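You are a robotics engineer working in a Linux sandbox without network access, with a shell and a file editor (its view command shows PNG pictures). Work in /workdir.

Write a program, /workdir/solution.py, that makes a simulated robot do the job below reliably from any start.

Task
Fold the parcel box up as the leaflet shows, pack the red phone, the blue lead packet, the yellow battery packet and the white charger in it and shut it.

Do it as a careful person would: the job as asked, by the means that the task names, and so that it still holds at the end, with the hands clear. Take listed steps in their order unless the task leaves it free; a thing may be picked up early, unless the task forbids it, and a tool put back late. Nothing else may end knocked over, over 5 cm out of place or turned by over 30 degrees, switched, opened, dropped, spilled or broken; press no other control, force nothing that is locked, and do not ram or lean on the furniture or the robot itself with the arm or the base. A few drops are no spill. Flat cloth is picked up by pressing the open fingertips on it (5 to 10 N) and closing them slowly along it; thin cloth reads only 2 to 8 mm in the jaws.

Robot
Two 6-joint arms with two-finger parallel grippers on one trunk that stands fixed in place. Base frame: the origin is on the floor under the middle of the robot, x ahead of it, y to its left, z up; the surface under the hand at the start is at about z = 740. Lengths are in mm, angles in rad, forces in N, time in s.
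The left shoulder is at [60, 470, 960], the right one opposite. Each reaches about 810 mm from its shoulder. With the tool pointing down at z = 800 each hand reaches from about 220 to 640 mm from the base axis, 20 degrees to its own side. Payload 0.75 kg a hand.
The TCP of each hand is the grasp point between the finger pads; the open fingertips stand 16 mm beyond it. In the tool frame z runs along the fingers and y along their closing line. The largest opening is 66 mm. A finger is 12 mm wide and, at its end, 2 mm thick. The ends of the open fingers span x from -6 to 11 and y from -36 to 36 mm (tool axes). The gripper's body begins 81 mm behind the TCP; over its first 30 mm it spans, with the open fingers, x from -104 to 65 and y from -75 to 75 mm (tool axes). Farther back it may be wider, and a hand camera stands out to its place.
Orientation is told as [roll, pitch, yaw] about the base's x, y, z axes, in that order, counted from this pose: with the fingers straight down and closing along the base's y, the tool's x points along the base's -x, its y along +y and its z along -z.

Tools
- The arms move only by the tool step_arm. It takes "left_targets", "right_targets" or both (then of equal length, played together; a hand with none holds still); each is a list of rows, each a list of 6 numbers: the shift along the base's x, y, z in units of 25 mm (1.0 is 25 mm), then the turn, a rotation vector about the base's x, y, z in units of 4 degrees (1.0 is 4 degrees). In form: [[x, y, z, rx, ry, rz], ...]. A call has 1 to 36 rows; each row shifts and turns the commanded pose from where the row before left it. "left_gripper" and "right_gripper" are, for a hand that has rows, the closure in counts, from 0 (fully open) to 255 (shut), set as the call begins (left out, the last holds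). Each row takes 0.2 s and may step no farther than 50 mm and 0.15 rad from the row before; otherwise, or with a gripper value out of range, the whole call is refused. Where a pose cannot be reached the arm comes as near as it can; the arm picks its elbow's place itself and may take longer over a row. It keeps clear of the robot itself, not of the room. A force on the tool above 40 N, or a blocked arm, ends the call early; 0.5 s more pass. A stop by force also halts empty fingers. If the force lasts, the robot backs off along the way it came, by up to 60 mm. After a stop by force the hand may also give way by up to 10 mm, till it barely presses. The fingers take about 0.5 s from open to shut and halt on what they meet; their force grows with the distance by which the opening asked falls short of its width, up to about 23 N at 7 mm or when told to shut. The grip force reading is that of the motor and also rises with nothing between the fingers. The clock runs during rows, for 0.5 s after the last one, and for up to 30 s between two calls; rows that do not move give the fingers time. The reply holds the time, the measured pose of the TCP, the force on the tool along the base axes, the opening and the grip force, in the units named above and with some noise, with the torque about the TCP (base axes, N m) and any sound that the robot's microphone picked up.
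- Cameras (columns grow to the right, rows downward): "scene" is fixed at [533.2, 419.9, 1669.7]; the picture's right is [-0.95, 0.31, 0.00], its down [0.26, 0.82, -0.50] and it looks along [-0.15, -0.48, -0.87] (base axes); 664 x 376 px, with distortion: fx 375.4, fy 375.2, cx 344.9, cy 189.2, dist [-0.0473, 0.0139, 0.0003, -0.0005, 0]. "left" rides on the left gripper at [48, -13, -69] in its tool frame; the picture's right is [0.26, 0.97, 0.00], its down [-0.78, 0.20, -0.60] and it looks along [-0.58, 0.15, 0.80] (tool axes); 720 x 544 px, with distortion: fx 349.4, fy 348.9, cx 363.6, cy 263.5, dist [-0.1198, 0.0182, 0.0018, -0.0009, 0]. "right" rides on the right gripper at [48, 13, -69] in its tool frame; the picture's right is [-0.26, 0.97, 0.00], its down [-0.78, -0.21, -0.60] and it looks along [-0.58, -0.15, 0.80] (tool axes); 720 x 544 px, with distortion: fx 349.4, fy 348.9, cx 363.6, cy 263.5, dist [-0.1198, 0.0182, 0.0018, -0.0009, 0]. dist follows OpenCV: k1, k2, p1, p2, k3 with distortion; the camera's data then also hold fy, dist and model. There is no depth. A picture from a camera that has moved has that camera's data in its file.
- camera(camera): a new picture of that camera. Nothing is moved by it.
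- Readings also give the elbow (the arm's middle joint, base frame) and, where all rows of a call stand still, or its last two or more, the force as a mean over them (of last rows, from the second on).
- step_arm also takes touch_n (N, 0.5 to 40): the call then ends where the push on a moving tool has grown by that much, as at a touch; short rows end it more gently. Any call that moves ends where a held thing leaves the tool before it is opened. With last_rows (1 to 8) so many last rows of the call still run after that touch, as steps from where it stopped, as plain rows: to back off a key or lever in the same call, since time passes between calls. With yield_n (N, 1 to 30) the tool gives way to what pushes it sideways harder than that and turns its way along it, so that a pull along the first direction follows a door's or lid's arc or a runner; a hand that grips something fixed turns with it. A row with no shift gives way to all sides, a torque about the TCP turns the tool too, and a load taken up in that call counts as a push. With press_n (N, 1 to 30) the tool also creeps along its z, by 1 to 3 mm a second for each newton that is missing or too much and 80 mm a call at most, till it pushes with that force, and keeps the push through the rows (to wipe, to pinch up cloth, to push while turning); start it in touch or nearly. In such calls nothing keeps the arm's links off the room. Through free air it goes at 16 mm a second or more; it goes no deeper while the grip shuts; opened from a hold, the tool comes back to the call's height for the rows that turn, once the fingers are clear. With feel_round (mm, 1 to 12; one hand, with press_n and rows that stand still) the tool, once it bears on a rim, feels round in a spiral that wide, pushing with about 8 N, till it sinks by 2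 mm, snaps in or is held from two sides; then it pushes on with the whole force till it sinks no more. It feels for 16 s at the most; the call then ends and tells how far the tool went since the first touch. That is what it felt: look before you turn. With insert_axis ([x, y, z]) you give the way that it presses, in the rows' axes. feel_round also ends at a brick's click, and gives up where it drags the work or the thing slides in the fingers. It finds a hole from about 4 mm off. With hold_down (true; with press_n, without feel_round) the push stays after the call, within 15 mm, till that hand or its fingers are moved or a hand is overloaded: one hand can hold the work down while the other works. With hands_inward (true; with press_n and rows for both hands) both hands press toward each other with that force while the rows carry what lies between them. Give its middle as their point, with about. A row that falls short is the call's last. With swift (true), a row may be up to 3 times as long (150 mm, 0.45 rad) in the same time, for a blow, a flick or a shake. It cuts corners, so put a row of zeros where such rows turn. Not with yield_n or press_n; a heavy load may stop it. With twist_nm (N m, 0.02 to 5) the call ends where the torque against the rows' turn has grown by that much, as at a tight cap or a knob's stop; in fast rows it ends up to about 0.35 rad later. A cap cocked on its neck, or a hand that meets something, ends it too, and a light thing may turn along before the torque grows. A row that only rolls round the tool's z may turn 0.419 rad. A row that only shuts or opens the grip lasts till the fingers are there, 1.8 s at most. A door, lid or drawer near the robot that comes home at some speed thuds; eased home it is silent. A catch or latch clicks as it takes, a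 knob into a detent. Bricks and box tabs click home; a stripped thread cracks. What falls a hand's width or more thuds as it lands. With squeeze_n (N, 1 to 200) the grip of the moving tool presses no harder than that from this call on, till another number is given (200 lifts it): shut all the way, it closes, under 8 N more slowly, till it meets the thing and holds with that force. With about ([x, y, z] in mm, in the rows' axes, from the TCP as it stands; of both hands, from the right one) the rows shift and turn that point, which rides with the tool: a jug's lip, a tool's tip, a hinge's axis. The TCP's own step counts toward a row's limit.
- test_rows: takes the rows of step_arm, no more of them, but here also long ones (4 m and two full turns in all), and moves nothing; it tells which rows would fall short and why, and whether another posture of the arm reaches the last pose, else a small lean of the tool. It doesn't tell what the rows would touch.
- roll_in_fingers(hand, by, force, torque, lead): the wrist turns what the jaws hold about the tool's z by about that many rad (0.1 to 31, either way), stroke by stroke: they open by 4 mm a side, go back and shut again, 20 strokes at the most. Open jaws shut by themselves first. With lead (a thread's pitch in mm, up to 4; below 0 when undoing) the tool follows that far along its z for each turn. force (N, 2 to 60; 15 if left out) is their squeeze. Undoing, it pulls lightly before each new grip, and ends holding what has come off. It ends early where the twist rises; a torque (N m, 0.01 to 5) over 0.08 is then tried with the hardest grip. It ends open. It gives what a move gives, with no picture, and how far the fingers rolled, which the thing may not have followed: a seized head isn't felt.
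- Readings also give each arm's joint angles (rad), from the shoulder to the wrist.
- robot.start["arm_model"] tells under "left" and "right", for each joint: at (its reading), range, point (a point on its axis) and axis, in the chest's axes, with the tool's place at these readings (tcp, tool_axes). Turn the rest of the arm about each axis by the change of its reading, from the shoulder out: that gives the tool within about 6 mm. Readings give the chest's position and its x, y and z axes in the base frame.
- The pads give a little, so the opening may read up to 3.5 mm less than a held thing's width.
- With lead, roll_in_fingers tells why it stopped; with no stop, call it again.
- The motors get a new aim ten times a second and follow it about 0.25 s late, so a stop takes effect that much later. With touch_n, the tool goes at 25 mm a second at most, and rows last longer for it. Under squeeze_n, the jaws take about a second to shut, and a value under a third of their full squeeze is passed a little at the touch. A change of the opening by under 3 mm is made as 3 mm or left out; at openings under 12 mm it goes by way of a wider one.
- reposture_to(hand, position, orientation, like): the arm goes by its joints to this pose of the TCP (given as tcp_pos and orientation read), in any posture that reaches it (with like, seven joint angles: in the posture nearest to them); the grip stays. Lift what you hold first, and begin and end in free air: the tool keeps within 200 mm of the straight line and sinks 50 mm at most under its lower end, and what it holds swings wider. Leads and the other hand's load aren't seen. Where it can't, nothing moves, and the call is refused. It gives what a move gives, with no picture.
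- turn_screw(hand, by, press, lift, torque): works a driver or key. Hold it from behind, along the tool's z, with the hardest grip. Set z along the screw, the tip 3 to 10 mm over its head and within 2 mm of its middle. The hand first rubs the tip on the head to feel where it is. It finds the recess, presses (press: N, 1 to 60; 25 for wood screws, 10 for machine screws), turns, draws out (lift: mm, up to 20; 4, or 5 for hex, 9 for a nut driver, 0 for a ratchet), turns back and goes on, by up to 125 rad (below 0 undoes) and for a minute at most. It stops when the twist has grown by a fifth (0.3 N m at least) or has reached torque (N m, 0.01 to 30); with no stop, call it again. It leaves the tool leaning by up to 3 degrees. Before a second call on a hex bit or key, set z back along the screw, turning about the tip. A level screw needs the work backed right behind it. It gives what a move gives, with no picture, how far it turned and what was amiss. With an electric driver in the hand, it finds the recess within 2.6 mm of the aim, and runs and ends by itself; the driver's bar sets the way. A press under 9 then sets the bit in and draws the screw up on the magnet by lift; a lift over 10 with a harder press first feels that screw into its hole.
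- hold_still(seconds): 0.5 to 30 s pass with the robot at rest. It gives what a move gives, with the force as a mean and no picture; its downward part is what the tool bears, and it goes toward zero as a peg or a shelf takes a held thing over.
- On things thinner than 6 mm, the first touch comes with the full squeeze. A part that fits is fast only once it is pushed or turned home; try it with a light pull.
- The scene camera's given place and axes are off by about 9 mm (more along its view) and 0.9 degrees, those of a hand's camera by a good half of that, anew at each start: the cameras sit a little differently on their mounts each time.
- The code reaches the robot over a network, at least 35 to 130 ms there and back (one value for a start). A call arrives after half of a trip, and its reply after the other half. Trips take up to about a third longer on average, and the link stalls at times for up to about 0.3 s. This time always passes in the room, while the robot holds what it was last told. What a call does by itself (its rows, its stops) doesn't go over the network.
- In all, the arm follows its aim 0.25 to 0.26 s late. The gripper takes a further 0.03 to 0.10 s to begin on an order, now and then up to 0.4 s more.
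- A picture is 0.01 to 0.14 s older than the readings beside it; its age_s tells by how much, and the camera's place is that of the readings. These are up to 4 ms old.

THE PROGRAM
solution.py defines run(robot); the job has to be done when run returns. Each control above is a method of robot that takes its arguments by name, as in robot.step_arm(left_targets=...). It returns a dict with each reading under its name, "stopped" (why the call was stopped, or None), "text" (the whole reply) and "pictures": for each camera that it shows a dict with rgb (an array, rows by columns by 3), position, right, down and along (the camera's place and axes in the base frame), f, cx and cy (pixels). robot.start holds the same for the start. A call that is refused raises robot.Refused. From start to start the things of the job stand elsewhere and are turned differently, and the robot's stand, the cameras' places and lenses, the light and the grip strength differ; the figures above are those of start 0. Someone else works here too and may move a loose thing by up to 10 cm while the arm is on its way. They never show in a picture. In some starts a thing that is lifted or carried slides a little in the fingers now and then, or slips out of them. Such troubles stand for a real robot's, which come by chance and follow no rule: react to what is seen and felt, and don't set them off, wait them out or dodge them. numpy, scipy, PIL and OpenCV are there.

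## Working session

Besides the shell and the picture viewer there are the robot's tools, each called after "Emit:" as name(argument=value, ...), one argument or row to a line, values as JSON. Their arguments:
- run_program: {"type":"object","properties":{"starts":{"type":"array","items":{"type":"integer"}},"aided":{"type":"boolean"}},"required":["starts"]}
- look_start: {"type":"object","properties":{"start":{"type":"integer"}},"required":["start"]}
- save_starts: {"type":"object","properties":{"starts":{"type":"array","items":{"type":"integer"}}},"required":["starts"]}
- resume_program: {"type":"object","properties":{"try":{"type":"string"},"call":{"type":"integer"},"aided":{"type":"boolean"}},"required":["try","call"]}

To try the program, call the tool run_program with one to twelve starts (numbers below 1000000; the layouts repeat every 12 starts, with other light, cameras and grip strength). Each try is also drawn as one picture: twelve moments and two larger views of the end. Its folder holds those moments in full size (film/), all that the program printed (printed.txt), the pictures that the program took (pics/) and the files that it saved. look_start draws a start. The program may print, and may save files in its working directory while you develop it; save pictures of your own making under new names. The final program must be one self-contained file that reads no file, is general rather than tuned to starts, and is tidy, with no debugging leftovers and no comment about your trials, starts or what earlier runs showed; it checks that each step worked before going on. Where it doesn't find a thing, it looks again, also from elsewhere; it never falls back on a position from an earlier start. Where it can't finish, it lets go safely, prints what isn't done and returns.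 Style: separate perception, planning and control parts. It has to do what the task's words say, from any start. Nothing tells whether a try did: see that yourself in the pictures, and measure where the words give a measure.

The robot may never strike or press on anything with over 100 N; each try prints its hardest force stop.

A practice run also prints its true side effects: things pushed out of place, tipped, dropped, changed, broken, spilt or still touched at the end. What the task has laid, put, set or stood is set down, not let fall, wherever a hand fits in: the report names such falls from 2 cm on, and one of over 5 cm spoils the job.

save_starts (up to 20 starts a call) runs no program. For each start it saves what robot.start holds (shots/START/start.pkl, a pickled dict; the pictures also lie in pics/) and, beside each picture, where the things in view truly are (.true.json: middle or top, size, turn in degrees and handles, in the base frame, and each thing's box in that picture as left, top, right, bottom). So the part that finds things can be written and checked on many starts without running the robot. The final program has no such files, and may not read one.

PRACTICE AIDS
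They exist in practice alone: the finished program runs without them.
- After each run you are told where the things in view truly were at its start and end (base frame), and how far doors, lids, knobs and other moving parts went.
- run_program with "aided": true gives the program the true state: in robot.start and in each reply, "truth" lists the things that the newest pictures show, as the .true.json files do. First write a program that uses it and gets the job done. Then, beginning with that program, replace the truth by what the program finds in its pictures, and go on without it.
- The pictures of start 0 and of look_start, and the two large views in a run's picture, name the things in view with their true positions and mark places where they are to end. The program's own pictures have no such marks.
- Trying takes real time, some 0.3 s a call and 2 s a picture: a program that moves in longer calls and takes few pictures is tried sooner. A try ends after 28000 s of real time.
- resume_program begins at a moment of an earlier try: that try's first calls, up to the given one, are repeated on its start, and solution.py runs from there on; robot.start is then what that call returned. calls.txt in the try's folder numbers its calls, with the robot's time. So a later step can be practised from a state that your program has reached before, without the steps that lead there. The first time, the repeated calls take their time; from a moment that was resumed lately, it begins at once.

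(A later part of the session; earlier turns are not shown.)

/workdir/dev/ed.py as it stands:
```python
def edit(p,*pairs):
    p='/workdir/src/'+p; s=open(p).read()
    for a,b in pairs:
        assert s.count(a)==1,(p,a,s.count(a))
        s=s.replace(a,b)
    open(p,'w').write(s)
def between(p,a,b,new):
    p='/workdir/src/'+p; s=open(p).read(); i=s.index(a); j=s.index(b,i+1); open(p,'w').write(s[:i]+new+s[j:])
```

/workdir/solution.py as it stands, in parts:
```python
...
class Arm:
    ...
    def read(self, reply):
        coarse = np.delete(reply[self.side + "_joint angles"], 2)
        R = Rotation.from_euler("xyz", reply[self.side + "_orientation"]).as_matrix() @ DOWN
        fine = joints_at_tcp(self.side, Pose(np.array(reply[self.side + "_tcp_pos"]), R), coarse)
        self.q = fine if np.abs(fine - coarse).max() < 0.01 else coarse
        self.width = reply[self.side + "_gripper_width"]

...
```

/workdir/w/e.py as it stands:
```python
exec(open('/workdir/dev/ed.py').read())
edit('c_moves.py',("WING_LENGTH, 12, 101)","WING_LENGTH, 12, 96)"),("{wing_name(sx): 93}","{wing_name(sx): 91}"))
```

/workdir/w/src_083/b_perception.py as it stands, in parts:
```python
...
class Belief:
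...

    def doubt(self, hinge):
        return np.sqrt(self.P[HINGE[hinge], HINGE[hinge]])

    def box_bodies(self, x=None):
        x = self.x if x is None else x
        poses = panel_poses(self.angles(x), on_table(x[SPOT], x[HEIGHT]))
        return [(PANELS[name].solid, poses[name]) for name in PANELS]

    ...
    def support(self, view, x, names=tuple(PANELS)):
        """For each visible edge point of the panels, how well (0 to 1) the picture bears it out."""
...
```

View /workdir/w/a.png

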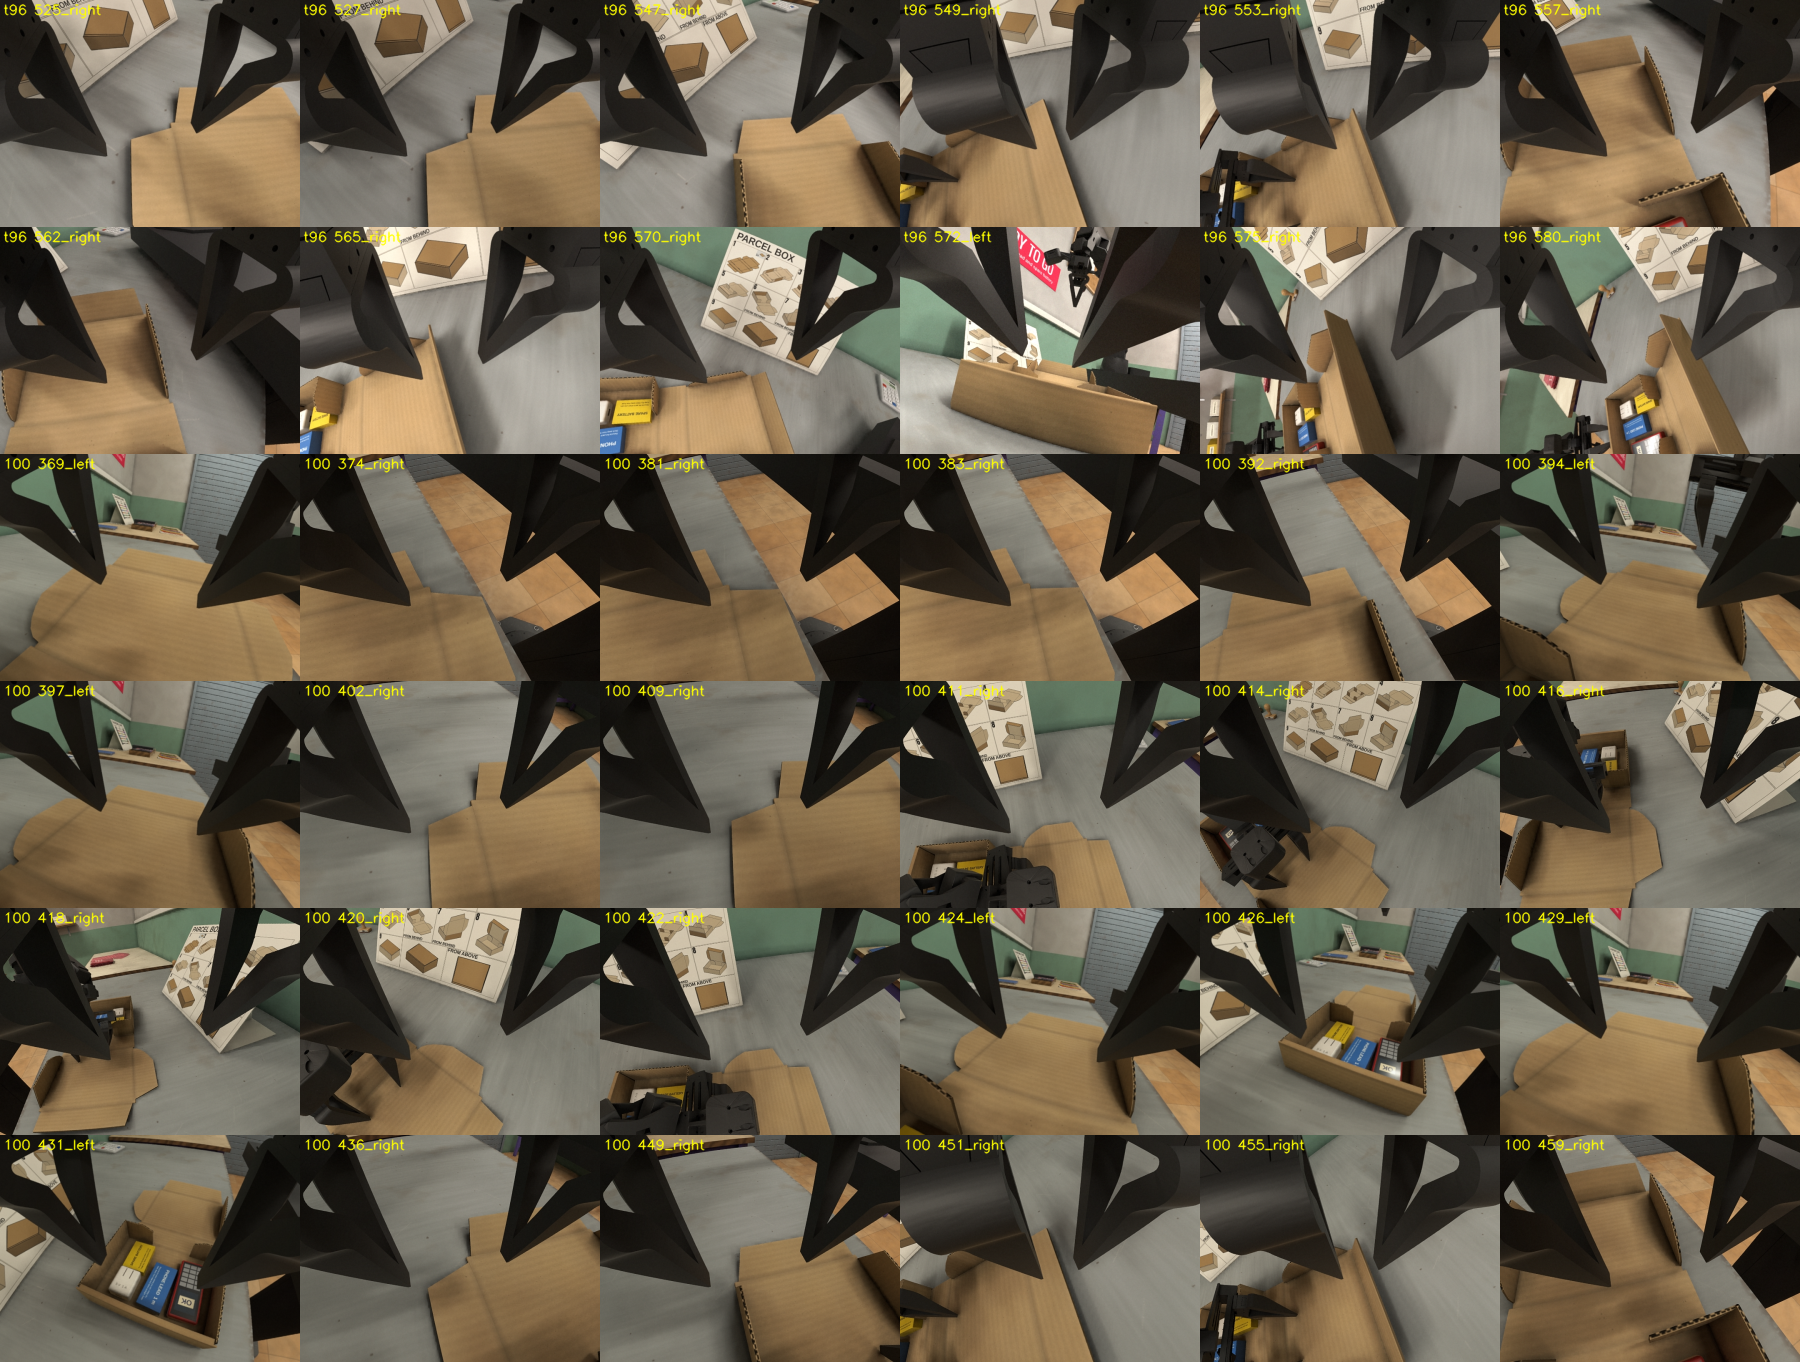

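```bash
cd /workdir; sed -n '/def hinge_scorer/,/def update/p' src/b_perception.py; python - <<'E'
import ast,collections,re
s=open('/workdir/solution.py').read(); t=ast.parse(s)
words=collections.Counter(re.findall(r'[A-Za-z_]\w*',s))
defs=[n.name for n in ast.walk(t) if isinstance(n,(ast.FunctionDef,ast.ClassDef))]+[n.id for n in ast.walk(t) if isinstance(n,ast.Name) and isinstance(n.ctx,ast.Store)]+[a.asname or a.name for n in ast.walk(t) if isinstance(n,(ast.Import,ast.ImportFrom)) for a in n.names]
print([d for d in set(defs) if words[d]<2])
print(max(map(len,s.splitlines())))
E
grep -n "#" solution.py | cut -c1-170 | grep -v "=====" 
```

```text
    def hinge_scorer(self, view, x, hinges, names):
        """A function that tells how well angles of these hinges agree with the named panels' edges and with the card."""
        index, (low, high) = [HINGE[hinge] for hinge in hinges], np.array([self.unsure[hinge][:2] for hinge in hinges]).T
        camera, card, trial = view.camera(x[ARM[view.side]]), self.card_evidence(view, 3), x.copy()

        @functools.cache
        def score(*angles):
            trial[index], surprise = angles, angles - self.x[index]
            if (angles < low - 0.01).any() or (angles > high + 0.01).any():
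                return -np.inf
            return ((self.support(view, trial, names)[1] - 0.45).sum()
                    + card[view.covered(camera, self.box_bodies(trial), 3)].sum() / 40
                    + (1.5 * np.exp(-0.5 * (surprise / 7) ** 2) - np.minimum(0.5 * (surprise / 30) ** 2, 4)).sum())

        return lambda angles: score(*np.round(angles, 2))

    def search_hinges(self, view, x, hinges):
        """The state with the angles of linked hinges that the view bears out best, and by how much each beats distant ones."""
        index, (low, high) = [HINGE[hinge] for hinge in hinges], np.array([self.unsure[hinge][:2] for hinge in hinges]).T
        names = {name for hinge in hinges for name in carried_by(hinge)}
        others = {name for hinge in self.unsure for name in carried_by(hinge)} - names
        score = self.hinge_scorer(view, x, hinges, names)
        each = (len(hinges) * 90 / np.prod(high - low)) ** (1 / len(hinges))
        grid = itertools.product(*(np.linspace(a, b, int((b - a) * min(each, 0.4)) + 2) for a, b in zip(low, high)))
        grid = sorted(map(np.array, grid), key=score, reverse=True)
        moves = np.linalg.inv([[other in carried_by(hinge) for other in hinges] for hinge in hinges])
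        starts = [np.clip(self.x[index], low, high), *grid[:len(hinges) + 1], *distinct(grid, 9, 3)]
        peaks = sorted((climb(score, start, (4, 2, 1), moves)[0] for start in starts), key=score, reverse=True)
        rivals = []
        for angles in distinct([*peaks[:1], starts[0], *peaks[1:]], 4, 4):
            fitted = x.copy()
            fitted[index] = angles
            fitted = self.fit_box(view, fitted, (8, 5, 3), others)[0]
            fitted[index] = np.clip(fitted[index], low, high)
            rivals.append((self.hinge_scorer(view, fitted, hinges, set(PANELS) - others)(fitted[index]), fitted))
        top, best = max(rivals, key=lambda rival: rival[0])
        near = self.hinge_scorer(view, best, hinges, names)
        nudged = [best[index] + 10 * move for move in np.concatenate([np.eye(len(hinges)), moves, -np.eye(len(hinges)), -moves])]
        leads = [(top - merit, fitted[index]) for merit, fitted in rivals]
        leads += [(near(best[index]) - near(angles), angles) for angles in nudged + distinct(grid, 9, 6)]
        return best, [min(9, *(lead for lead, angles in leads if abs(angles[k] - best[i]) > 9)) for k, i in enumerate(index)]

    def settle_hinges(self, view, x):
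        """The state with the unsure hinges as the view suggests, and the guesses for those that remain unsure."""
        guesses, settled = {}, []
        for root in (name for name in HINGES if PANELS[name].parent == "base"):
            hinges = [name for name in carried_by(root) if name in self.unsure]
            if hinges:
                x, leads = self.search_hinges(view, x, hinges)
                for hinge, lead in zip(hinges, leads):
                    guess, angle = self.unsure[hinge], x[HINGE[hinge]]
                    credit = lead + guess.credit * (1 if abs(angle - guess.angle) < 9 else -1)
                    borne = self.support(view, x, [hinge])[1]
                    if credit > 2.5 and borne.sum() + 3 > 0.4 * len(borne):
                        settled.append(hinge)
                    else:
                        guesses[hinge] = guess._replace(angle=angle if credit > 0 else guess.angle, credit=abs(credit))
        for hinge in settled:
            self.expect(hinge, x[HINGE[hinge]], 4)
        return x, guesses

    def update(self, view, search=False):
['doubt']
142
23:# Models
133:# ---- arms ----
146:# An arm's calibration: how the real arm differs from the one that the readings assume.
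198:# ---- hands (tip frame) ----
202:# Cross sections of a finger: depth behind the tip, x from, x to, y from, y to (y from its pad outward).
227:# ---- the box (flat, in the box frame) ----
284:# The lowest angle that a hinge can get to: only the ears can swing outward.
307:# ---- the things to pack: width, length and height, and their place in the box ----
321:# Perception
696:# The range of a hinge that has yet to be seen, the angle that the views so far point to, and how strongly.
1061:# Planning: what the hands do at each fold
1062:#
1063:# A script is a generator of the actions below, told in the box frame. It reads the hinge angles from a dict that
1064:# is kept up to date while it runs, so the same script can be rehearsed and then performed.
1067:# A pose of the tip, and a force to push with at a point of the tip frame.
1069:# Goes to an aim through free air and looks at the box from there.
1071:# Follows the aims at pace (mm a row) and stays for wait (s). A free move ends out of touch.
1073:# Presses harder, along the aim's force at first, till the hand is at the aim, and stays there.
1075:# Presses a panel onto the table with both fingertips and stays so.
1077:# Takes a hand out of the way.
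1079:# Tells for some hinges the lowest, likeliest and highest angle that they may have now. Given CLICK, it holds only if
1080:# one has been heard; given a side, only if that hand has got to its aim.
1082:# Looks, from elsewhere if need be, till these hinges' angles are known.
1084:# Picks a thing up from wherever it lies.
1577:# ---- things ----
1579:# Play is how much wider than the thing the fingers are as they come down.
1626:# ---- the leaflet's steps ----
1628:# The least angles that show a step to be done, and the scripts that can do it. Where the angles don't tell all,
1629:# the script also has to have run to its end.
1678:# Planning: where the box has to lie for a fold, which hands do it, and how they get there
1688:# The leans and spins with which a hand that presses on a thing stays clear of the table.
1691:# A stage of a hand's work; a joined one has to be reached from the one before without the wrist swinging round.
1693:# Passes are both hands' aims at the moments when they work close together.
2131:# A posture, the same for both arms, that is high and close to the arm's own shoulder.
2136:# Control
2610:# The job
2613:# Postures from which the hand cameras see the whole table: hand, place of the tip, azimuth and lean.
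```

```bash
cd /workdir; grep -n "doubt" dev/hook.py dev/build.py dev/dry2.py | cut -c1-200; python - <<'E'
exec(open('/workdir/dev/ed.py').read())
between('b_perception.py','    def doubt(self, hinge):','    def box_bodies(','')
edit('b_perception.py',("camera, card, trial =","camera, card, state ="),("trial[index], surprise","state[index], surprise"),("self.support(view, trial, names)","self.support(view, state, names)"),("self.box_bodies(trial)","self.box_bodies(state)"))
E
python dev/build.py final; diff solution.py w/final_083.py; cp solution.py w/final_084.py; rm -rf w/src_084; cp -r src w/src_084
```

```text
dev/hook.py:41:                if k in P.truth and k not in b.unsure and abs(P.truth[k]['now']-b.angle(k))>6 and b.doubt(k)>0: b.expect(k,P.truth[k]['now'],3); LOG('   FIXED',k)
728a729,731
>     def doubt(self, hinge):
>         return np.sqrt(self.P[HINGE[hinge], HINGE[hinge]])
> 
927c930
<         camera, card, state = view.camera(x[ARM[view.side]]), self.card_evidence(view, 3), x.copy()
---
>         camera, card, trial = view.camera(x[ARM[view.side]]), self.card_evidence(view, 3), x.copy()
931c934
<             state[index], surprise = angles, angles - self.x[index]
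---
>             trial[index], surprise = angles, angles - self.x[index]
934,935c937,938
<             return ((self.support(view, state, names)[1] - 0.45).sum()
<                     + card[view.covered(camera, self.box_bodies(state), 3)].sum() / 40
---
>             return ((self.support(view, trial, names)[1] - 0.45).sum()
>                     + card[view.covered(camera, self.box_bodies(trial), 3)].sum() / 40
```

Emit:
run_program(
  starts=[1200,2401,3602,4803,6004,7205,8406,9607,10808,12009,13210,14411],
)

```text
start 1200: the program ran to its end; ended at 1471 s after 610 calls; force stops 0; side effects: none; picture: runs/084_start1200/film.png
truly, at the start (base frame, mm): parcel box middle [303.0, -151.0, 741.0], turned 115.0 degrees; red phone middle [639.0, 120.0, 748.0], turned 115.0 degrees; parcel box inside top [302.0, -152.0, 743.0], turned 115.0 degrees; blue lead packet middle [553.0, 205.0, 750.0], turned 30.0 degrees; yellow battery packet middle [612.0, -126.0, 748.0], turned -28.0 degrees; white charger middle [531.0, 45.0, 752.0], turned -153.0 degrees; parcel box front wall middle [402.0, -105.0, 741.0], turned to -0.0 degrees (shut 90.0, open 0.0); parcel box back wall middle [204.0, -198.0, 741.0], turned to -0.0 degrees (shut 90.0, open 0.0); parcel box left side middle [358.0, -268.0, 741.0], turned to 0.0 degrees (shut 90.0, open 0.0); parcel box wall top middle [430.0, -92.0, 741.0], turned to -0.0 degrees (shut 90.0, open 0.0); parcel box right side middle [249.0, -35.0, 741.0], turned to 0.0 degrees (shut 90.0, open 0.0); parcel box left front ear middle [455.0, -223.0, 741.0], turned to -0.0 degrees (shut 90.0, open 0.0); parcel box left back ear middle [261.0, -314.0, 741.0], turned to 0.0 degrees (shut 90.0, open 0.0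); parcel box inner wall middle [458.0, -79.0, 741.0], turned to -0.0 degrees (shut 90.0, open 0.0); parcel box right front ear middle [346.0, 11.0, 741.0], turned to -0.0 degrees (shut 90.0, open 0.0); parcel box right back ear middle [151.0, -80.0, 741.0], turned to 0.0 degrees (shut 90.0, open 0.0)
truly, at the end (base frame, mm): parcel box middle [444.0, 57.0, 741.0], turned 171.0 degrees; parcel box inside top [444.0, 55.0, 743.0], turned 171.0 degrees; box leaflet middle [605.0, -436.0, 873.0], turned -131.0 degrees
truly, parts that move: parcel box front wall turns from 90 (shut) to 0 (open) degrees: -0 at the start, -0.2 to 90.6 on the way, 89.5 at the end; parcel box back wall turns from 90 (shut) to 0 (open) degrees: -0 at the start, -1.4 to 90.5 on the way, 87.9 at the end; parcel box left side turns from 90 (shut) to 0 (open) degrees: 0 at the start, -0.1 to 157.9 on the way, 90.9 at the end; parcel box wall top turns from 90 (shut) to 0 (open) degrees: -0 at the start, -0 to 83.1 on the way, 82 at the end; parcel box right side turns from 90 (shut) to 0 (open) degrees: 0 at the start, 0 to 153.9 on the way, 90.6 at the end; parcel box left front ear turns from 90 (shut) to 0 (open) degrees: -0 at the start, -68.3 to 156.5 on the way, 89.6 at the end; parcel box left back ear turns from 90 (shut) to 0 (open) degrees: 0 at the start, -68.2 to 155.7 on the way, 89.5 at the end; parcel box inner wall turns from 90 (shut) to 0 (open) degrees: -0 at the start, -4 to 154.6 on the way, 97.2 at the end
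Trying again: the fingers missed the blue lead packet.
Trying again: the blue lead packet has been moved.
The box is packed and shut.

start 2401: the program ran to its end; ended at 1080 s after 440 calls; force stops 0; side effects: none; picture: runs/084_start2401/film.png
truly, at the start (base frame, mm): parcel box middle [444.0, -54.0, 741.0], turned -171.0 degrees; red phone middle [352.0, 239.0, 748.0], turned -94.0 degrees; parcel box inside top [444.0, -55.0, 743.0], turned -171.0 degrees; blue lead packet middle [389.0, 373.0, 750.0], turned 129.0 degrees; yellow battery packet middle [508.0, 243.0, 748.0], turned 152.0 degrees; white charger middle [536.0, 360.0, 752.0], turned 126.0 degrees; parcel box right side middle [316.0, -75.0, 741.0], turned to 0.0 degrees (shut 90.0, open 0.0); parcel box right front ear middle [299.0, 32.0, 741.0], turned to -0.0 degrees (shut 90.0, open 0.0); parcel box right back ear middle [334.0, -181.0, 741.0], turned to 0.0 degrees (shut 90.0, open 0.0); parcel box front wall middle [426.0, 54.0, 741.0], turned to -0.0 degrees (shut 90.0, open 0.0); parcel box wall top middle [421.0, 85.0, 741.0], turned to -0.0 degrees (shut 90.0, open 0.0); parcel box inner wall middle [416.0, 115.0, 741.0], turned to -0.0 degrees (shut 90.0, open 0.0); parcel box back wall middle [462.0, -161.0, 741.0], turned to -0.0 degrees (shut 90.0, open 0.0); parcel box right lid wing middle [362.0, -287.0, 741.0], turned to 0.0 degrees (shut 90.0, open 0.0); parcel box left side middle [571.0, -33.0, 741.0], turned to 0.0 degrees (shut 90.0, open 0.0); parcel box left front ear middle [554.0, 74.0, 741.0], turned to -0.0 degrees (shut 90.0, open 0.0)
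truly, at the end (base frame, mm): parcel box middle [392.0, 51.0, 741.0], turned -179.0 degrees; parcel box inside top [392.0, 49.0, 743.0], turned -179.0 degrees; parcel box wall top middle [391.0, 130.0, 797.0], turned to 83.4 degrees (shut 90.0, open 0.0)
truly, parts that move: parcel box right side turns from 90 (shut) to 0 (open) degrees: 0 at the start, 0 to 150.1 on the way, 89.2 at the end; parcel box right front ear turns from 90 (shut) to 0 (open) degrees: -0 at the start, -41.4 to 155 on the way, 89.6 at the end; parcel box right back ear turns from 90 (shut) to 0 (open) degrees: 0 at the start, -41.4 to 156.4 on the way, 89.6 at the end; parcel box front wall turns from 90 (shut) to 0 (open) degrees: -0 at the start, -0.2 to 90.5 on the way, 89.5 at the end; parcel box wall top turns from 90 (shut) to 0 (open) degrees: -0 at the start, -0.2 to 84.1 on the way, 83.4 at the end; parcel box inner wall turns from 90 (shut) to 0 (open) degrees: -0 at the start, -3.7 to 154.6 on the way, 95.8 at the end; parcel box back wall turns from 90 (shut) to 0 (open) degrees: -0 at the start, -0.9 to 90.5 on the way, 87.8 at the end; parcel box right lid wing turns from 90 (shut) to 0 (open) degrees: 0 at the start, 0 to 164.5 on the way, 95.7 at the end
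The box is packed and shut.

start 3602: the program ran to its end; ended at 1206 s after 501 calls; force stops 0; side effects: none; picture: runs/084_start3602/film.png
truly, at the start (base frame, mm): parcel box middle [350.0, -34.0, 741.0], turned 162.0 degrees; red phone middle [313.0, 240.0, 748.0], turned -107.0 degrees; parcel box inside top [350.0, -36.0, 743.0], turned 162.0 degrees; blue lead packet middle [403.0, 370.0, 750.0], turned -160.0 degrees; yellow battery packet middle [568.0, 298.0, 748.0], turned 94.0 degrees; white charger middle [436.0, 222.0, 752.0], turned -42.0 degrees; parcel box right side middle [227.0, 5.0, 741.0], turned to -0.0 degrees (shut 90.0, open 0.0); parcel box back wall middle [317.0, -138.0, 741.0], turned to -0.0 degrees (shut 90.0, open 0.0); parcel box right back ear middle [195.0, -98.0, 741.0], turned to 0.0 degrees (shut 90.0, open 0.0); parcel box front wall middle [383.0, 70.0, 741.0], turned to -0.0 degrees (shut 90.0, open 0.0); parcel box right front ear middle [259.0, 107.0, 741.0], turned to -0.0 degrees (shut 90.0, open 0.0); parcel box wall top middle [392.0, 99.0, 741.0], turned to -0.0 degrees (shut 90.0, open 0.0); parcel box inner wall middle [401.0, 128.0, 741.0], turned to -0.0 degrees (shut 90.0, open 0.0); parcel box left side middle [473.0, -73.0, 741.0], turned to 0.0 degrees (shut 90.0, open 0.0); parcel box lid middle [286.0, -238.0, 741.0], turned to -0.0 degrees (shut 90.0, open 0.0); parcel box right lid wing middle [172.0, -205.0, 741.0], turned to 0.0 degrees (shut 90.0, open 0.0)
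truly, at the end (base frame, mm): parcel box middle [399.0, 94.0, 741.0], turned 168.0 degrees; parcel box inside top [398.0, 92.0, 743.0], turned 168.0 degrees; parcel box wall top middle [416.0, 171.0, 797.0], turned to 84.2 degrees (shut 90.0, open 0.0); parcel box front wall middle [416.0, 174.0, 769.0], turned to 89.5 degrees (shut 90.0, open 0.0); parcel box inner wall middle [415.0, 167.0, 770.0], turned to 95.0 degrees (shut 90.0, open 0.0)
truly, parts that move: parcel box right side turns from 90 (shut) to 0 (open) degrees: -0 at the start, -0 to 152 on the way, 90 at the end; parcel box back wall turns from 90 (shut) to 0 (open) degrees: -0 at the start, -0.8 to 90.5 on the way, 87.9 at the end; parcel box right back ear turns from 90 (shut) to 0 (open) degrees: 0 at the start, -48.5 to 158.8 on the way, 89.5 at the end; parcel box front wall turns from 90 (shut) to 0 (open) degrees: -0 at the start, -0.2 to 90.6 on the way, 89.5 at the end; parcel box right front ear turns from 90 (shut) to 0 (open) degrees: -0 at the start, -48.6 to 154 on the way, 89.6 at the end; parcel box wall top turns from 90 (shut) to 0 (open) degrees: -0 at the start, -0 to 85.4 on the way, 84.2 at the end; parcel box inner wall turns from 90 (shut) to 0 (open) degrees: -0 at the start, -2.9 to 154.6 on the way, 95 at the end; parcel box left side turns from 90 (shut) to 0 (open) degrees: 0 at the start, 0 to 158 on the way, 89.7 at the end
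The box is packed and shut.

start 4803: the program ran to its end; ended at 1171 s after 479 calls; force stops 0; side effects: none; picture: runs/084_start4803/film.png
truly, at the start (base frame, mm): parcel box middle [401.0, -126.0, 741.0], turned -155.0 degrees; red phone middle [287.0, 128.0, 748.0], turned -112.0 degrees; parcel box inside top [402.0, -128.0, 743.0], turned -155.0 degrees; blue lead packet middle [357.0, 233.0, 750.0], turned -67.0 degrees; yellow battery packet middle [460.0, 168.0, 748.0], turned -28.0 degrees; white charger middle [515.0, 287.0, 752.0], turned -12.0 degrees; parcel box right front ear middle [239.0, -84.0, 741.0], turned to -0.0 degrees (shut 90.0, open 0.0); parcel box front wall middle [354.0, -27.0, 741.0], turned to -0.0 degrees (shut 90.0, open 0.0); parcel box wall top middle [341.0, 1.0, 741.0], turned to -0.0 degrees (shut 90.0, open 0.0); parcel box right side middle [284.0, -181.0, 741.0], turned to 0.0 degrees (shut 90.0, open 0.0); parcel box inner wall middle [328.0, 28.0, 741.0], turned to -0.0 degrees (shut 90.0, open 0.0); parcel box left front ear middle [472.0, 26.0, 741.0], turned to -0.0 degrees (shut 90.0, open 0.0); parcel box right back ear middle [330.0, -278.0, 741.0], turned to 0.0 degrees (shut 90.0, open 0.0); parcel box back wall middle [448.0, -225.0, 741.0], turned to -0.0 degrees (shut 90.0, open 0.0); parcel box left side middle [518.0, -71.0, 741.0], turned to 0.0 degrees (shut 90.0, open 0.0); parcel box left back ear middle [564.0, -168.0, 741.0], turned to 0.0 degrees (shut 90.0, open 0.0)
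truly, at the end (base frame, mm): parcel box middle [389.0, 53.0, 741.0], turned -175.0 degrees; parcel box inside top [389.0, 51.0, 743.0], turned -175.0 degrees; parcel box wall top middle [382.0, 131.0, 797.0], turned to 83.3 degrees (shut 90.0, open 0.0)
truly, parts that move: parcel box right front ear turns from 90 (shut) to 0 (open) degrees: -0 at the start, -43.9 to 154.8 on the way, 89.6 at the end; parcel box front wall turns from 90 (shut) to 0 (open) degrees: -0 at the start, -0.2 to 90.5 on the way, 89.5 at the end; parcel box wall top turns from 90 (shut) to 0 (open) degrees: -0 at the start, -0 to 84.4 on the way, 83.3 at the end; parcel box right side turns from 90 (shut) to 0 (open) degrees: 0 at the start, 0 to 150.8 on the way, 88.9 at the end; parcel box inner wall turns from 90 (shut) to 0 (open) degrees: -0 at the start, -4.3 to 154.6 on the way, 95.9 at the end; parcel box left front ear turns from 90 (shut) to 0 (open) degrees: -0 at the start, -65.9 to 157.1 on the way, 89.6 at the end; parcel box right back ear turns from 90 (shut) to 0 (open) degrees: 0 at the start, -43.9 to 158.2 on the way, 90.3 at the end; parcel box back wall turns from 90 (shut) to 0 (open) degrees: -0 at the start, -0.6 to 90.5 on the way, 87.9 at the end
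Trying again: the fingers missed the blue lead packet.
Trying again: the blue lead packet has been moved.
The box is packed and shut.

start 6004: the program ran to its end; ended at 1145 s after 468 calls; force stops 0; side effects: none; picture: runs/084_start6004/film.png
truly, at the start (base frame, mm): parcel box middle [411.0, -31.0, 741.0], turned 153.0 degrees; red phone middle [316.0, 262.0, 748.0], turned -175.0 degrees; parcel box inside top [410.0, -33.0, 743.0], turned 153.0 degrees; blue lead packet middle [455.0, 350.0, 750.0], turned -151.0 degrees; yellow battery packet middle [593.0, 163.0, 748.0], turned -94.0 degrees; white charger middle [544.0, 335.0, 752.0], turned 88.0 degrees; parcel box back wall middle [362.0, -128.0, 741.0], turned to -0.0 degrees (shut 90.0, open 0.0); parcel box right side middle [296.0, 27.0, 741.0], turned to 0.0 degrees (shut 90.0, open 0.0); parcel box right back ear middle [247.0, -69.0, 741.0], turned to 0.0 degrees (shut 90.0, open 0.0); parcel box front wall middle [460.0, 66.0, 741.0], turned to -0.0 degrees (shut 90.0, open 0.0); parcel box lid middle [315.0, -221.0, 741.0], turned to -0.0 degrees (shut 90.0, open 0.0); parcel box right front ear middle [345.0, 123.0, 741.0], turned to -0.0 degrees (shut 90.0, open 0.0); parcel box left side middle [526.0, -89.0, 741.0], turned to 0.0 degrees (shut 90.0, open 0.0); parcel box right lid wing middle [208.0, -171.0, 741.0], turned to 0.0 degrees (shut 90.0, open 0.0); parcel box left back ear middle [477.0, -185.0, 741.0], turned to 0.0 degrees (shut 90.0, open 0.0); parcel box wall top middle [474.0, 94.0, 741.0], turned to -0.0 degrees (shut 90.0, open 0.0)
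truly, at the end (base frame, mm): parcel box middle [404.0, 66.0, 741.0], turned 171.0 degrees; parcel box inside top [404.0, 64.0, 743.0], turned 171.0 degrees; parcel box wall top middle [417.0, 143.0, 797.0], turned to 83.8 degrees (shut 90.0, open 0.0)
truly, parts that move: parcel box back wall turns from 90 (shut) to 0 (open) degrees: -0 at the start, -0.7 to 90.5 on the way, 87.9 at the end; parcel box right side turns from 90 (shut) to 0 (open) degrees: 0 at the start, 0 to 150.9 on the way, 88.9 at the end; parcel box right back ear turns from 90 (shut) to 0 (open) degrees: 0 at the start, -44.6 to 156.5 on the way, 89.5 at the end; parcel box front wall turns from 90 (shut) to 0 (open) degrees: -0 at the start, -0.2 to 90.6 on the way, 89.5 at the end; parcel box lid turns from 90 (shut) to 0 (open) degrees: -0 at the start, -0.1 to 94.3 on the way, 94.3 at the end; parcel box right front ear turns from 90 (shut) to 0 (open) degrees: -0 at the start, -44.6 to 156.5 on the way, 89.6 at the end; parcel box left side turns from 90 (shut) to 0 (open) degrees: 0 at the start, 0 to 157.4 on the way, 89.7 at the end; parcel box right lid wing turns from 90 (shut) to 0 (open) degrees: 0 at the start, 0 to 162.4 on the way, 95 at the end
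The box is packed and shut.

start 7205: the program ran to its end; ended at 1166 s after 485 calls; force stops 0; side effects: none; picture: runs/084_start7205/film.png
truly, at the start (base frame, mm): parcel box middle [348.0, -112.0, 741.0], turned -169.0 degrees; red phone middle [316.0, 163.0, 748.0], turned -101.0 degrees; parcel box inside top [348.0, -114.0, 743.0], turned -169.0 degrees; blue lead packet middle [278.0, 288.0, 750.0], turned 45.0 degrees; yellow battery packet middle [455.0, 115.0, 748.0], turned 37.0 degrees; white charger middle [397.0, 389.0, 752.0], turned -83.0 degrees; parcel box front wall middle [327.0, -5.0, 741.0], turned to -0.0 degrees (shut 90.0, open 0.0); parcel box wall top middle [321.0, 25.0, 741.0], turned to -0.0 degrees (shut 90.0, open 0.0); parcel box right front ear middle [201.0, -31.0, 741.0], turned to -0.0 degrees (shut 90.0, open 0.0); parcel box right side middle [221.0, -137.0, 741.0], turned to 0.0 degrees (shut 90.0, open 0.0); parcel box inner wall middle [316.0, 55.0, 741.0], turned to -0.0 degrees (shut 90.0, open 0.0); parcel box left front ear middle [454.0, 18.0, 741.0], turned to -0.0 degrees (shut 90.0, open 0.0); parcel box back wall middle [368.0, -220.0, 741.0], turned to -0.0 degrees (shut 90.0, open 0.0); parcel box left side middle [475.0, -88.0, 741.0], turned to 0.0 degrees (shut 90.0, open 0.0); parcel box right back ear middle [241.0, -242.0, 741.0], turned to 0.0 degrees (shut 90.0, open 0.0); parcel box left back ear middle [495.0, -194.0, 741.0], turned to 0.0 degrees (shut 90.0, open 0.0)
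truly, at the end (base frame, mm): parcel box middle [379.0, 52.0, 741.0], turned -172.0 degrees; parcel box inside top [379.0, 50.0, 743.0], turned -172.0 degrees; parcel box wall top middle [367.0, 130.0, 797.0], turned to 83.2 degrees (shut 90.0, open 0.0)
truly, parts that move: parcel box front wall turns from 90 (shut) to 0 (open) degrees: -0 at the start, -0.3 to 90.6 on the way, 89.5 at the end; parcel box wall top turns from 90 (shut) to 0 (open) degrees: -0 at the start, -0.1 to 84.9 on the way, 83.2 at the end; parcel box right front ear turns from 90 (shut) to 0 (open) degrees: -0 at the start, -51.7 to 156.3 on the way, 89.6 at the end; parcel box right side turns from 90 (shut) to 0 (open) degrees: 0 at the start, 0 to 152.9 on the way, 90.9 at the end; parcel box inner wall turns from 90 (shut) to 0 (open) degrees: -0 at the start, -4.8 to 154.6 on the way, 96 at the end; parcel box left front ear turns from 90 (shut) to 0 (open) degrees: -0 at the start, -70.9 to 155.9 on the way, 89.6 at the end; parcel box back wall turns from 90 (shut) to 0 (open) degrees: -0 at the start, -0.8 to 90.5 on the way, 87.9 at the end; parcel box left side turns from 90 (shut) to 0 (open) degrees: 0 at the start, 0 to 158.9 on the way, 89.7 at the end
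Trying again: the fingers missed the red phone.
Trying again: the red phone has been moved.
The box is packed and shut.

start 8406: the program ran to its end; ended at 1136 s after 471 calls; force stops 1, the hardest at 40 N; side effects: none; picture: runs/084_start8406/film.png
truly, at the start (base frame, mm): parcel box middle [346.0, -171.0, 741.0], turned -177.0 degrees; red phone middle [323.0, 135.0, 748.0], turned -68.0 degrees; parcel box inside top [346.0, -172.0, 743.0], turned -177.0 degrees; blue lead packet middle [306.0, 265.0, 750.0], turned 157.0 degrees; yellow battery packet middle [513.0, 137.0, 748.0], turned -102.0 degrees; white charger middle [434.0, 358.0, 752.0], turned -176.0 degrees; parcel box inner wall middle [338.0, 0.0, 741.0], turned to -0.0 degrees (shut 90.0, open 0.0); parcel box front wall middle [341.0, -61.0, 741.0], turned to -0.0 degrees (shut 90.0, open 0.0); parcel box right front ear middle [212.0, -69.0, 741.0], turned to -0.0 degrees (shut 90.0, open 0.0); parcel box wall top middle [339.0, -31.0, 741.0], turned to -0.0 degrees (shut 90.0, open 0.0); parcel box right side middle [217.0, -177.0, 741.0], turned to 0.0 degrees (shut 90.0, open 0.0); parcel box left front ear middle [470.0, -57.0, 741.0], turned to -0.0 degrees (shut 90.0, open 0.0); parcel box right back ear middle [222.0, -284.0, 741.0], turned to 0.0 degrees (shut 90.0, open 0.0); parcel box back wall middle [351.0, -280.0, 741.0], turned to -0.0 degrees (shut 90.0, open 0.0); parcel box left side middle [475.0, -164.0, 741.0], turned to 0.0 degrees (shut 90.0, open 0.0); parcel box left back ear middle [480.0, -272.0, 741.0], turned to 0.0 degrees (shut 90.0, open 0.0)
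truly, at the end (base frame, mm): parcel box middle [391.0, 62.0, 741.0], turned -179.0 degrees; parcel box inside top [391.0, 61.0, 743.0], turned -179.0 degrees; parcel box wall top middle [389.0, 141.0, 797.0], turned to 85.8 degrees (shut 90.0, open 0.0)
truly, parts that move: parcel box inner wall turns from 90 (shut) to 0 (open) degrees: -0 at the start, -3.7 to 154.6 on the way, 93.4 at the end; parcel box front wall turns from 90 (shut) to 0 (open) degrees: -0 at the start, -0.2 to 90.6 on the way, 89.5 at the end; parcel box right front ear turns from 90 (shut) to 0 (open) degrees: -0 at the start, -45.7 to 155.4 on the way, 89.6 at the end; parcel box wall top turns from 90 (shut) to 0 (open) degrees: -0 at the start, -0 to 86.6 on the way, 85.8 at the end; parcel box right side turns from 90 (shut) to 0 (open) degrees: 0 at the start, 0 to 151.1 on the way, 89.6 at the end; parcel box left front ear turns from 90 (shut) to 0 (open) degrees: -0 at the start, -65.1 to 155.5 on the way, 89.6 at the end; parcel box right back ear turns from 90 (shut) to 0 (open) degrees: 0 at the start, -45.7 to 156.8 on the way, 89.5 at the end; parcel box back wall turns from 90 (shut) to 0 (open) degrees: -0 at the start, -1.1 to 90.5 on the way, 87.8 at the end
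Trying again: stopped in row 10 (left hand): the force on the tool passed its limit at 40 N.
The box is packed and shut.

start 9607: the program ran to its end; ended at 1107 s after 452 calls; force stops 0; side effects: none; picture: runs/084_start9607/film.png
truly, at the start (base frame, mm): parcel box middle [374.0, -13.0, 741.0], turned -173.0 degrees; red phone middle [289.0, 369.0, 748.0], turned -99.0 degrees; parcel box inside top [375.0, -14.0, 743.0], turned -173.0 degrees; blue lead packet middle [414.0, 263.0, 750.0], turned 144.0 degrees; yellow battery packet middle [570.0, 366.0, 748.0], turned 21.0 degrees; white charger middle [302.0, 276.0, 752.0], turned 53.0 degrees; parcel box front wall middle [361.0, 96.0, 741.0], turned to -0.0 degrees (shut 90.0, open 0.0); parcel box right side middle [246.0, -28.0, 741.0], turned to 0.0 degrees (shut 90.0, open 0.0); parcel box back wall middle [387.0, -121.0, 741.0], turned to -0.0 degrees (shut 90.0, open 0.0); parcel box wall top middle [358.0, 127.0, 741.0], turned to -0.0 degrees (shut 90.0, open 0.0); parcel box right front ear middle [233.0, 79.0, 741.0], turned to -0.0 degrees (shut 90.0, open 0.0); parcel box left side middle [503.0, 3.0, 741.0], turned to 0.0 degrees (shut 90.0, open 0.0); parcel box right back ear middle [259.0, -135.0, 741.0], turned to 0.0 degrees (shut 90.0, open 0.0); parcel box inner wall middle [354.0, 157.0, 741.0], turned to -0.0 degrees (shut 90.0, open 0.0); parcel box left front ear middle [490.0, 110.0, 741.0], turned to -0.0 degrees (shut 90.0, open 0.0); parcel box left back ear middle [515.0, -104.0, 741.0], turned to 0.0 degrees (shut 90.0, open 0.0)
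truly, at the end (base frame, mm): parcel box inside top [391.0, 64.0, 743.0], turned 176.0 degrees; parcel box wall top middle [396.0, 144.0, 797.0], turned to 84.0 degrees (shut 90.0, open 0.0)
truly, parts that move: parcel box front wall turns from 90 (shut) to 0 (open) degrees: -0 at the start, -0.2 to 90.6 on the way, 89.5 at the end; parcel box right side turns from 90 (shut) to 0 (open) degrees: 0 at the start, 0 to 149.6 on the way, 89.7 at the end; parcel box back wall turns from 90 (shut) to 0 (open) degrees: -0 at the start, -1.2 to 90.5 on the way, 87.8 at the end; parcel box wall top turns from 90 (shut) to 0 (open) degrees: -0 at the start, -0 to 85 on the way, 84 at the end; parcel box right front ear turns from 90 (shut) to 0 (open) degrees: -0 at the start, -39.1 to 156.6 on the way, 89.6 at the end; parcel box left side turns from 90 (shut) to 0 (open) degrees: 0 at the start, 0 to 157.6 on the way, 89.7 at the end; parcel box right back ear turns from 90 (shut) to 0 (open) degrees: 0 at the start, -39.1 to 157.2 on the way, 89.6 at the end; parcel box inner wall turns from 90 (shut) to 0 (open) degrees: -0 at the start, -4 to 154.6 on the way, 95.2 at the end
Trying again: the red phone has been moved.
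The box is packed and shut.

start 10808: the program ran to its end; ended at 1258 s after 509 calls; force stops 1, the hardest at 40 N; side effects: none; picture: runs/084_start10808/film.png
truly, at the start (base frame, mm): parcel box middle [379.0, -165.0, 741.0], turned 166.0 degrees; red phone middle [420.0, 102.0, 748.0], turned -102.0 degrees; parcel box inside top [379.0, -166.0, 743.0], turned 166.0 degrees; blue lead packet middle [426.0, 279.0, 750.0], turned 21.0 degrees; yellow battery packet middle [565.0, 122.0, 748.0], turned -43.0 degrees; white charger middle [275.0, 238.0, 752.0], turned -142.0 degrees; parcel box right side middle [254.0, -134.0, 741.0], turned to 0.0 degrees (shut 90.0, open 0.0); parcel box front wall middle [405.0, -59.0, 741.0], turned to -0.0 degrees (shut 90.0, open 0.0); parcel box right front ear middle [279.0, -30.0, 741.0], turned to -0.0 degrees (shut 90.0, open 0.0); parcel box wall top middle [412.0, -29.0, 741.0], turned to -0.0 degrees (shut 90.0, open 0.0); parcel box inner wall middle [419.0, 1.0, 741.0], turned to -0.0 degrees (shut 90.0, open 0.0); parcel box back wall middle [354.0, -271.0, 741.0], turned to -0.0 degrees (shut 90.0, open 0.0); parcel box right back ear middle [229.0, -239.0, 741.0], turned to 0.0 degrees (shut 90.0, open 0.0); parcel box left side middle [505.0, -195.0, 741.0], turned to 0.0 degrees (shut 90.0, open 0.0); parcel box left front ear middle [530.0, -90.0, 741.0], turned to -0.0 degrees (shut 90.0, open 0.0); parcel box left back ear middle [480.0, -300.0, 741.0], turned to 0.0 degrees (shut 90.0, open 0.0)
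truly, at the end (base frame, mm): parcel box middle [387.0, 78.0, 741.0], turned 172.0 degrees; parcel box inside top [387.0, 77.0, 743.0], turned 172.0 degrees; parcel box wall top middle [398.0, 156.0, 797.0], turned to 82.7 degrees (shut 90.0, open 0.0); parcel box front wall middle [399.0, 159.0, 769.0], turned to 89.5 degrees (shut 90.0, open 0.0)
truly, parts that move: parcel box right side turns from 90 (shut) to 0 (open) degrees: 0 at the start, 0 to 151.8 on the way, 89.8 at the end; parcel box front wall turns from 90 (shut) to 0 (open) degrees: -0 at the start, -0.2 to 90.6 on the way, 89.5 at the end; parcel box right front ear turns from 90 (shut) to 0 (open) degrees: -0 at the start, -47.6 to 154.7 on the way, 89.6 at the end; parcel box wall top turns from 90 (shut) to 0 (open) degrees: -0 at the start, -0.2 to 83.7 on the way, 82.7 at the end; parcel box inner wall turns from 90 (shut) to 0 (open) degrees: -0 at the start, -4.9 to 154.6 on the way, 96.5 at the end; parcel box back wall turns from 90 (shut) to 0 (open) degrees: -0 at the start, -1.3 to 90.5 on the way, 87.9 at the end; parcel box right back ear turns from 90 (shut) to 0 (open) degrees: 0 at the start, -47.6 to 155.7 on the way, 89.5 at the end; parcel box left side turns from 90 (shut) to 0 (open) degrees: 0 at the start, 0 to 157.8 on the way, 89.7 at the end
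Trying again: stopped in row 11 (left hand): the force on the tool passed its limit at 40 N.
The box is packed and shut.

start 12009: the program ran to its end; ended at 1125 s after 477 calls; force stops 0; side effects: none; picture: runs/084_start12009/film.png
truly, at the start (base frame, mm): parcel box middle [432.0, -58.0, 741.0], turned 178.0 degrees; red phone middle [352.0, 243.0, 748.0], turned -120.0 degrees; parcel box inside top [432.0, -60.0, 743.0], turned 178.0 degrees; blue lead packet middle [475.0, 364.0, 750.0], turned 57.0 degrees; yellow battery packet middle [589.0, 261.0, 748.0], turned 152.0 degrees; white charger middle [463.0, 276.0, 752.0], turned 46.0 degrees; parcel box right front ear middle [307.0, 55.0, 741.0], turned to -0.0 degrees (shut 90.0, open 0.0); parcel box right side middle [303.0, -53.0, 741.0], turned to 0.0 degrees (shut 90.0, open 0.0); parcel box front wall middle [436.0, 51.0, 741.0], turned to -0.0 degrees (shut 90.0, open 0.0); parcel box wall top middle [437.0, 82.0, 741.0], turned to -0.0 degrees (shut 90.0, open 0.0); parcel box right back ear middle [298.0, -160.0, 741.0], turned to 0.0 degrees (shut 90.0, open 0.0); parcel box inner wall middle [438.0, 112.0, 741.0], turned to -0.0 degrees (shut 90.0, open 0.0); parcel box back wall middle [427.0, -167.0, 741.0], turned to -0.0 degrees (shut 90.0, open 0.0); parcel box right lid wing middle [305.0, -270.0, 741.0], turned to 0.0 degrees (shut 90.0, open 0.0); parcel box left front ear middle [565.0, 44.0, 741.0], turned to -0.0 degrees (shut 90.0, open 0.0); parcel box left side middle [561.0, -63.0, 741.0], turned to 0.0 degrees (shut 90.0, open 0.0)
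truly, at the end (base frame, mm): parcel box middle [393.0, 73.0, 741.0], turned 170.0 degrees; parcel box inside top [393.0, 71.0, 743.0], turned 170.0 degrees; parcel box wall top middle [407.0, 150.0, 797.0], turned to 82.8 degrees (shut 90.0, open 0.0)
truly, parts that move: parcel box right front ear turns from 90 (shut) to 0 (open) degrees: -0 at the start, -58.7 to 155.7 on the way, 89.6 at the end; parcel box right side turns from 90 (shut) to 0 (open) degrees: 0 at the start, 0 to 155 on the way, 90.2 at the end; parcel box front wall turns from 90 (shut) to 0 (open) degrees: -0 at the start, -0.2 to 90.6 on the way, 89.5 at the end; parcel box wall top turns from 90 (shut) to 0 (open) degrees: -0 at the start, -0 to 84.8 on the way, 82.8 at the end; parcel box right back ear turns from 90 (shut) to 0 (open) degrees: 0 at the start, -58.7 to 156 on the way, 89.6 at the end; parcel box inner wall turns from 90 (shut) to 0 (open) degrees: -0 at the start, -4.5 to 154.6 on the way, 96.3 at the end; parcel box back wall turns from 90 (shut) to 0 (open) degrees: -0 at the start, -1.4 to 90.5 on the way, 87.8 at the end; parcel box right lid wing turns from 90 (shut) to 0 (open) degrees: 0 at the start, 0 to 163.8 on the way, 95 at the end
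Trying again: the fingers missed the yellow battery packet.
Trying again: the yellow battery packet is no longer where it was.
The box is packed and shut.

start 13210: the program ran to its end; ended at 1123 s after 469 calls; force stops 0; side effects: none; picture: runs/084_start13210/film.png
truly, at the start (base frame, mm): parcel box middle [449.0, -156.0, 741.0], turned -150.0 degrees; red phone middle [376.0, 125.0, 748.0], turned -96.0 degrees; parcel box inside top [450.0, -157.0, 743.0], turned -150.0 degrees; blue lead packet middle [429.0, 242.0, 750.0], turned -59.0 degrees; yellow battery packet middle [541.0, 215.0, 748.0], turned 153.0 degrees; white charger middle [325.0, 251.0, 752.0], turned -58.0 degrees; parcel box front wall middle [394.0, -61.0, 741.0], turned to -0.0 degrees (shut 90.0, open 0.0); parcel box right front ear middle [283.0, -126.0, 741.0], turned to -0.0 degrees (shut 90.0, open 0.0); parcel box wall top middle [379.0, -34.0, 741.0], turned to -0.0 degrees (shut 90.0, open 0.0); parcel box inner wall middle [364.0, -8.0, 741.0], turned to -0.0 degrees (shut 90.0, open 0.0); parcel box right side middle [337.0, -220.0, 741.0], turned to 0.0 degrees (shut 90.0, open 0.0); parcel box left front ear middle [507.0, 2.0, 741.0], turned to -0.0 degrees (shut 90.0, open 0.0); parcel box left side middle [561.0, -91.0, 741.0], turned to 0.0 degrees (shut 90.0, open 0.0); parcel box right back ear middle [390.0, -313.0, 741.0], turned to 0.0 degrees (shut 90.0, open 0.0); parcel box back wall middle [503.0, -250.0, 741.0], turned to -0.0 degrees (shut 90.0, open 0.0); parcel box left back ear middle [614.0, -185.0, 741.0], turned to 0.0 degrees (shut 90.0, open 0.0)
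truly, at the end (base frame, mm): parcel box inside top [380.0, 54.0, 743.0], turned -171.0 degrees; parcel box wall top middle [367.0, 133.0, 797.0], turned to 84.5 degrees (shut 90.0, open 0.0)
truly, parts that move: parcel box front wall turns from 90 (shut) to 0 (open) degrees: -0 at the start, -0.2 to 90.6 on the way, 89.5 at the end; parcel box right front ear turns from 90 (shut) to 0 (open) degrees: -0 at the start, -38.4 to 157.1 on the way, 89.6 at the end; parcel box wall top turns from 90 (shut) to 0 (open) degrees: -0 at the start, -0.1 to 85.8 on the way, 84.5 at the end; parcel box inner wall turns from 90 (shut) to 0 (open) degrees: -0 at the start, -3.9 to 154.6 on the way, 94.8 at the end; parcel box right side turns from 90 (shut) to 0 (open) degrees: 0 at the start, 0 to 149.2 on the way, 89 at the end; parcel box left front ear turns from 90 (shut) to 0 (open) degrees: -0 at the start, -70 to 156.4 on the way, 89.6 at the end; parcel box left side turns from 90 (shut) to 0 (open) degrees: 0 at the start, 0 to 158.7 on the way, 89.7 at the end; parcel box right back ear turns from 90 (shut) to 0 (open) degrees: 0 at the start, -38.4 to 156 on the way, 89.5 at the end
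The box is packed and shut.

start 14411: the program ran to its end; ended at 1135 s after 478 calls; force stops 0; side effects: none; picture: runs/084_start14411/film.png
truly, at the start (base frame, mm): parcel box middle [430.0, -116.0, 741.0], turned 178.0 degrees; red phone middle [404.0, 221.0, 748.0], turned 88.0 degrees; parcel box inside top [430.0, -118.0, 743.0], turned 178.0 degrees; blue lead packet middle [608.0, 268.0, 750.0], turned 153.0 degrees; yellow battery packet middle [577.0, 161.0, 748.0], turned 170.0 degrees; white charger middle [546.0, 387.0, 752.0], turned -101.0 degrees; parcel box right front ear middle [305.0, -4.0, 741.0], turned to -0.0 degrees (shut 90.0, open 0.0); parcel box right side middle [301.0, -111.0, 741.0], turned to 0.0 degrees (shut 90.0, open 0.0); parcel box front wall middle [434.0, -7.0, 741.0], turned to -0.0 degrees (shut 90.0, open 0.0); parcel box wall top middle [436.0, 24.0, 741.0], turned to -0.0 degrees (shut 90.0, open 0.0); parcel box inner wall middle [437.0, 54.0, 741.0], turned to -0.0 degrees (shut 90.0, open 0.0); parcel box right back ear middle [298.0, -219.0, 741.0], turned to 0.0 degrees (shut 90.0, open 0.0); parcel box back wall middle [427.0, -225.0, 741.0], turned to -0.0 degrees (shut 90.0, open 0.0); parcel box left front ear middle [563.0, -13.0, 741.0], turned to -0.0 degrees (shut 90.0, open 0.0); parcel box left side middle [560.0, -121.0, 741.0], turned to 0.0 degrees (shut 90.0, open 0.0); parcel box right lid wing middle [305.0, -328.0, 741.0], turned to 0.0 degrees (shut 90.0, open 0.0)
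truly, at the end (base frame, mm): parcel box middle [418.0, 56.0, 741.0], turned 172.0 degrees; parcel box inside top [418.0, 54.0, 743.0], turned 172.0 degrees; parcel box wall top middle [428.0, 133.0, 797.0], turned to 83.7 degrees (shut 90.0, open 0.0)
truly, parts that move: parcel box right front ear turns from 90 (shut) to 0 (open) degrees: -0 at the start, -43.7 to 155.5 on the way, 89.6 at the end; parcel box right side turns from 90 (shut) to 0 (open) degrees: 0 at the start, 0 to 150.7 on the way, 89.3 at the end; parcel box front wall turns from 90 (shut) to 0 (open) degrees: -0 at the start, -0.2 to 90.6 on the way, 89.5 at the end; parcel box wall top turns from 90 (shut) to 0 (open) degrees: -0 at the start, -0 to 84.8 on the way, 83.7 at the end; parcel box inner wall turns from 90 (shut) to 0 (open) degrees: -0 at the start, -8.2 to 154.6 on the way, 95.5 at the end; parcel box right back ear turns from 90 (shut) to 0 (open) degrees: 0 at the start, -43.6 to 155.5 on the way, 89.5 at the end; parcel box back wall turns from 90 (shut) to 0 (open) degrees: -0 at the start, -1.3 to 90.5 on the way, 87.9 at the end; parcel box left front ear turns from 90 (shut) to 0 (open) degrees: -0 at the start, -65.8 to 156.6 on the way, 89.6 at the end
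The box is packed and shut.
```

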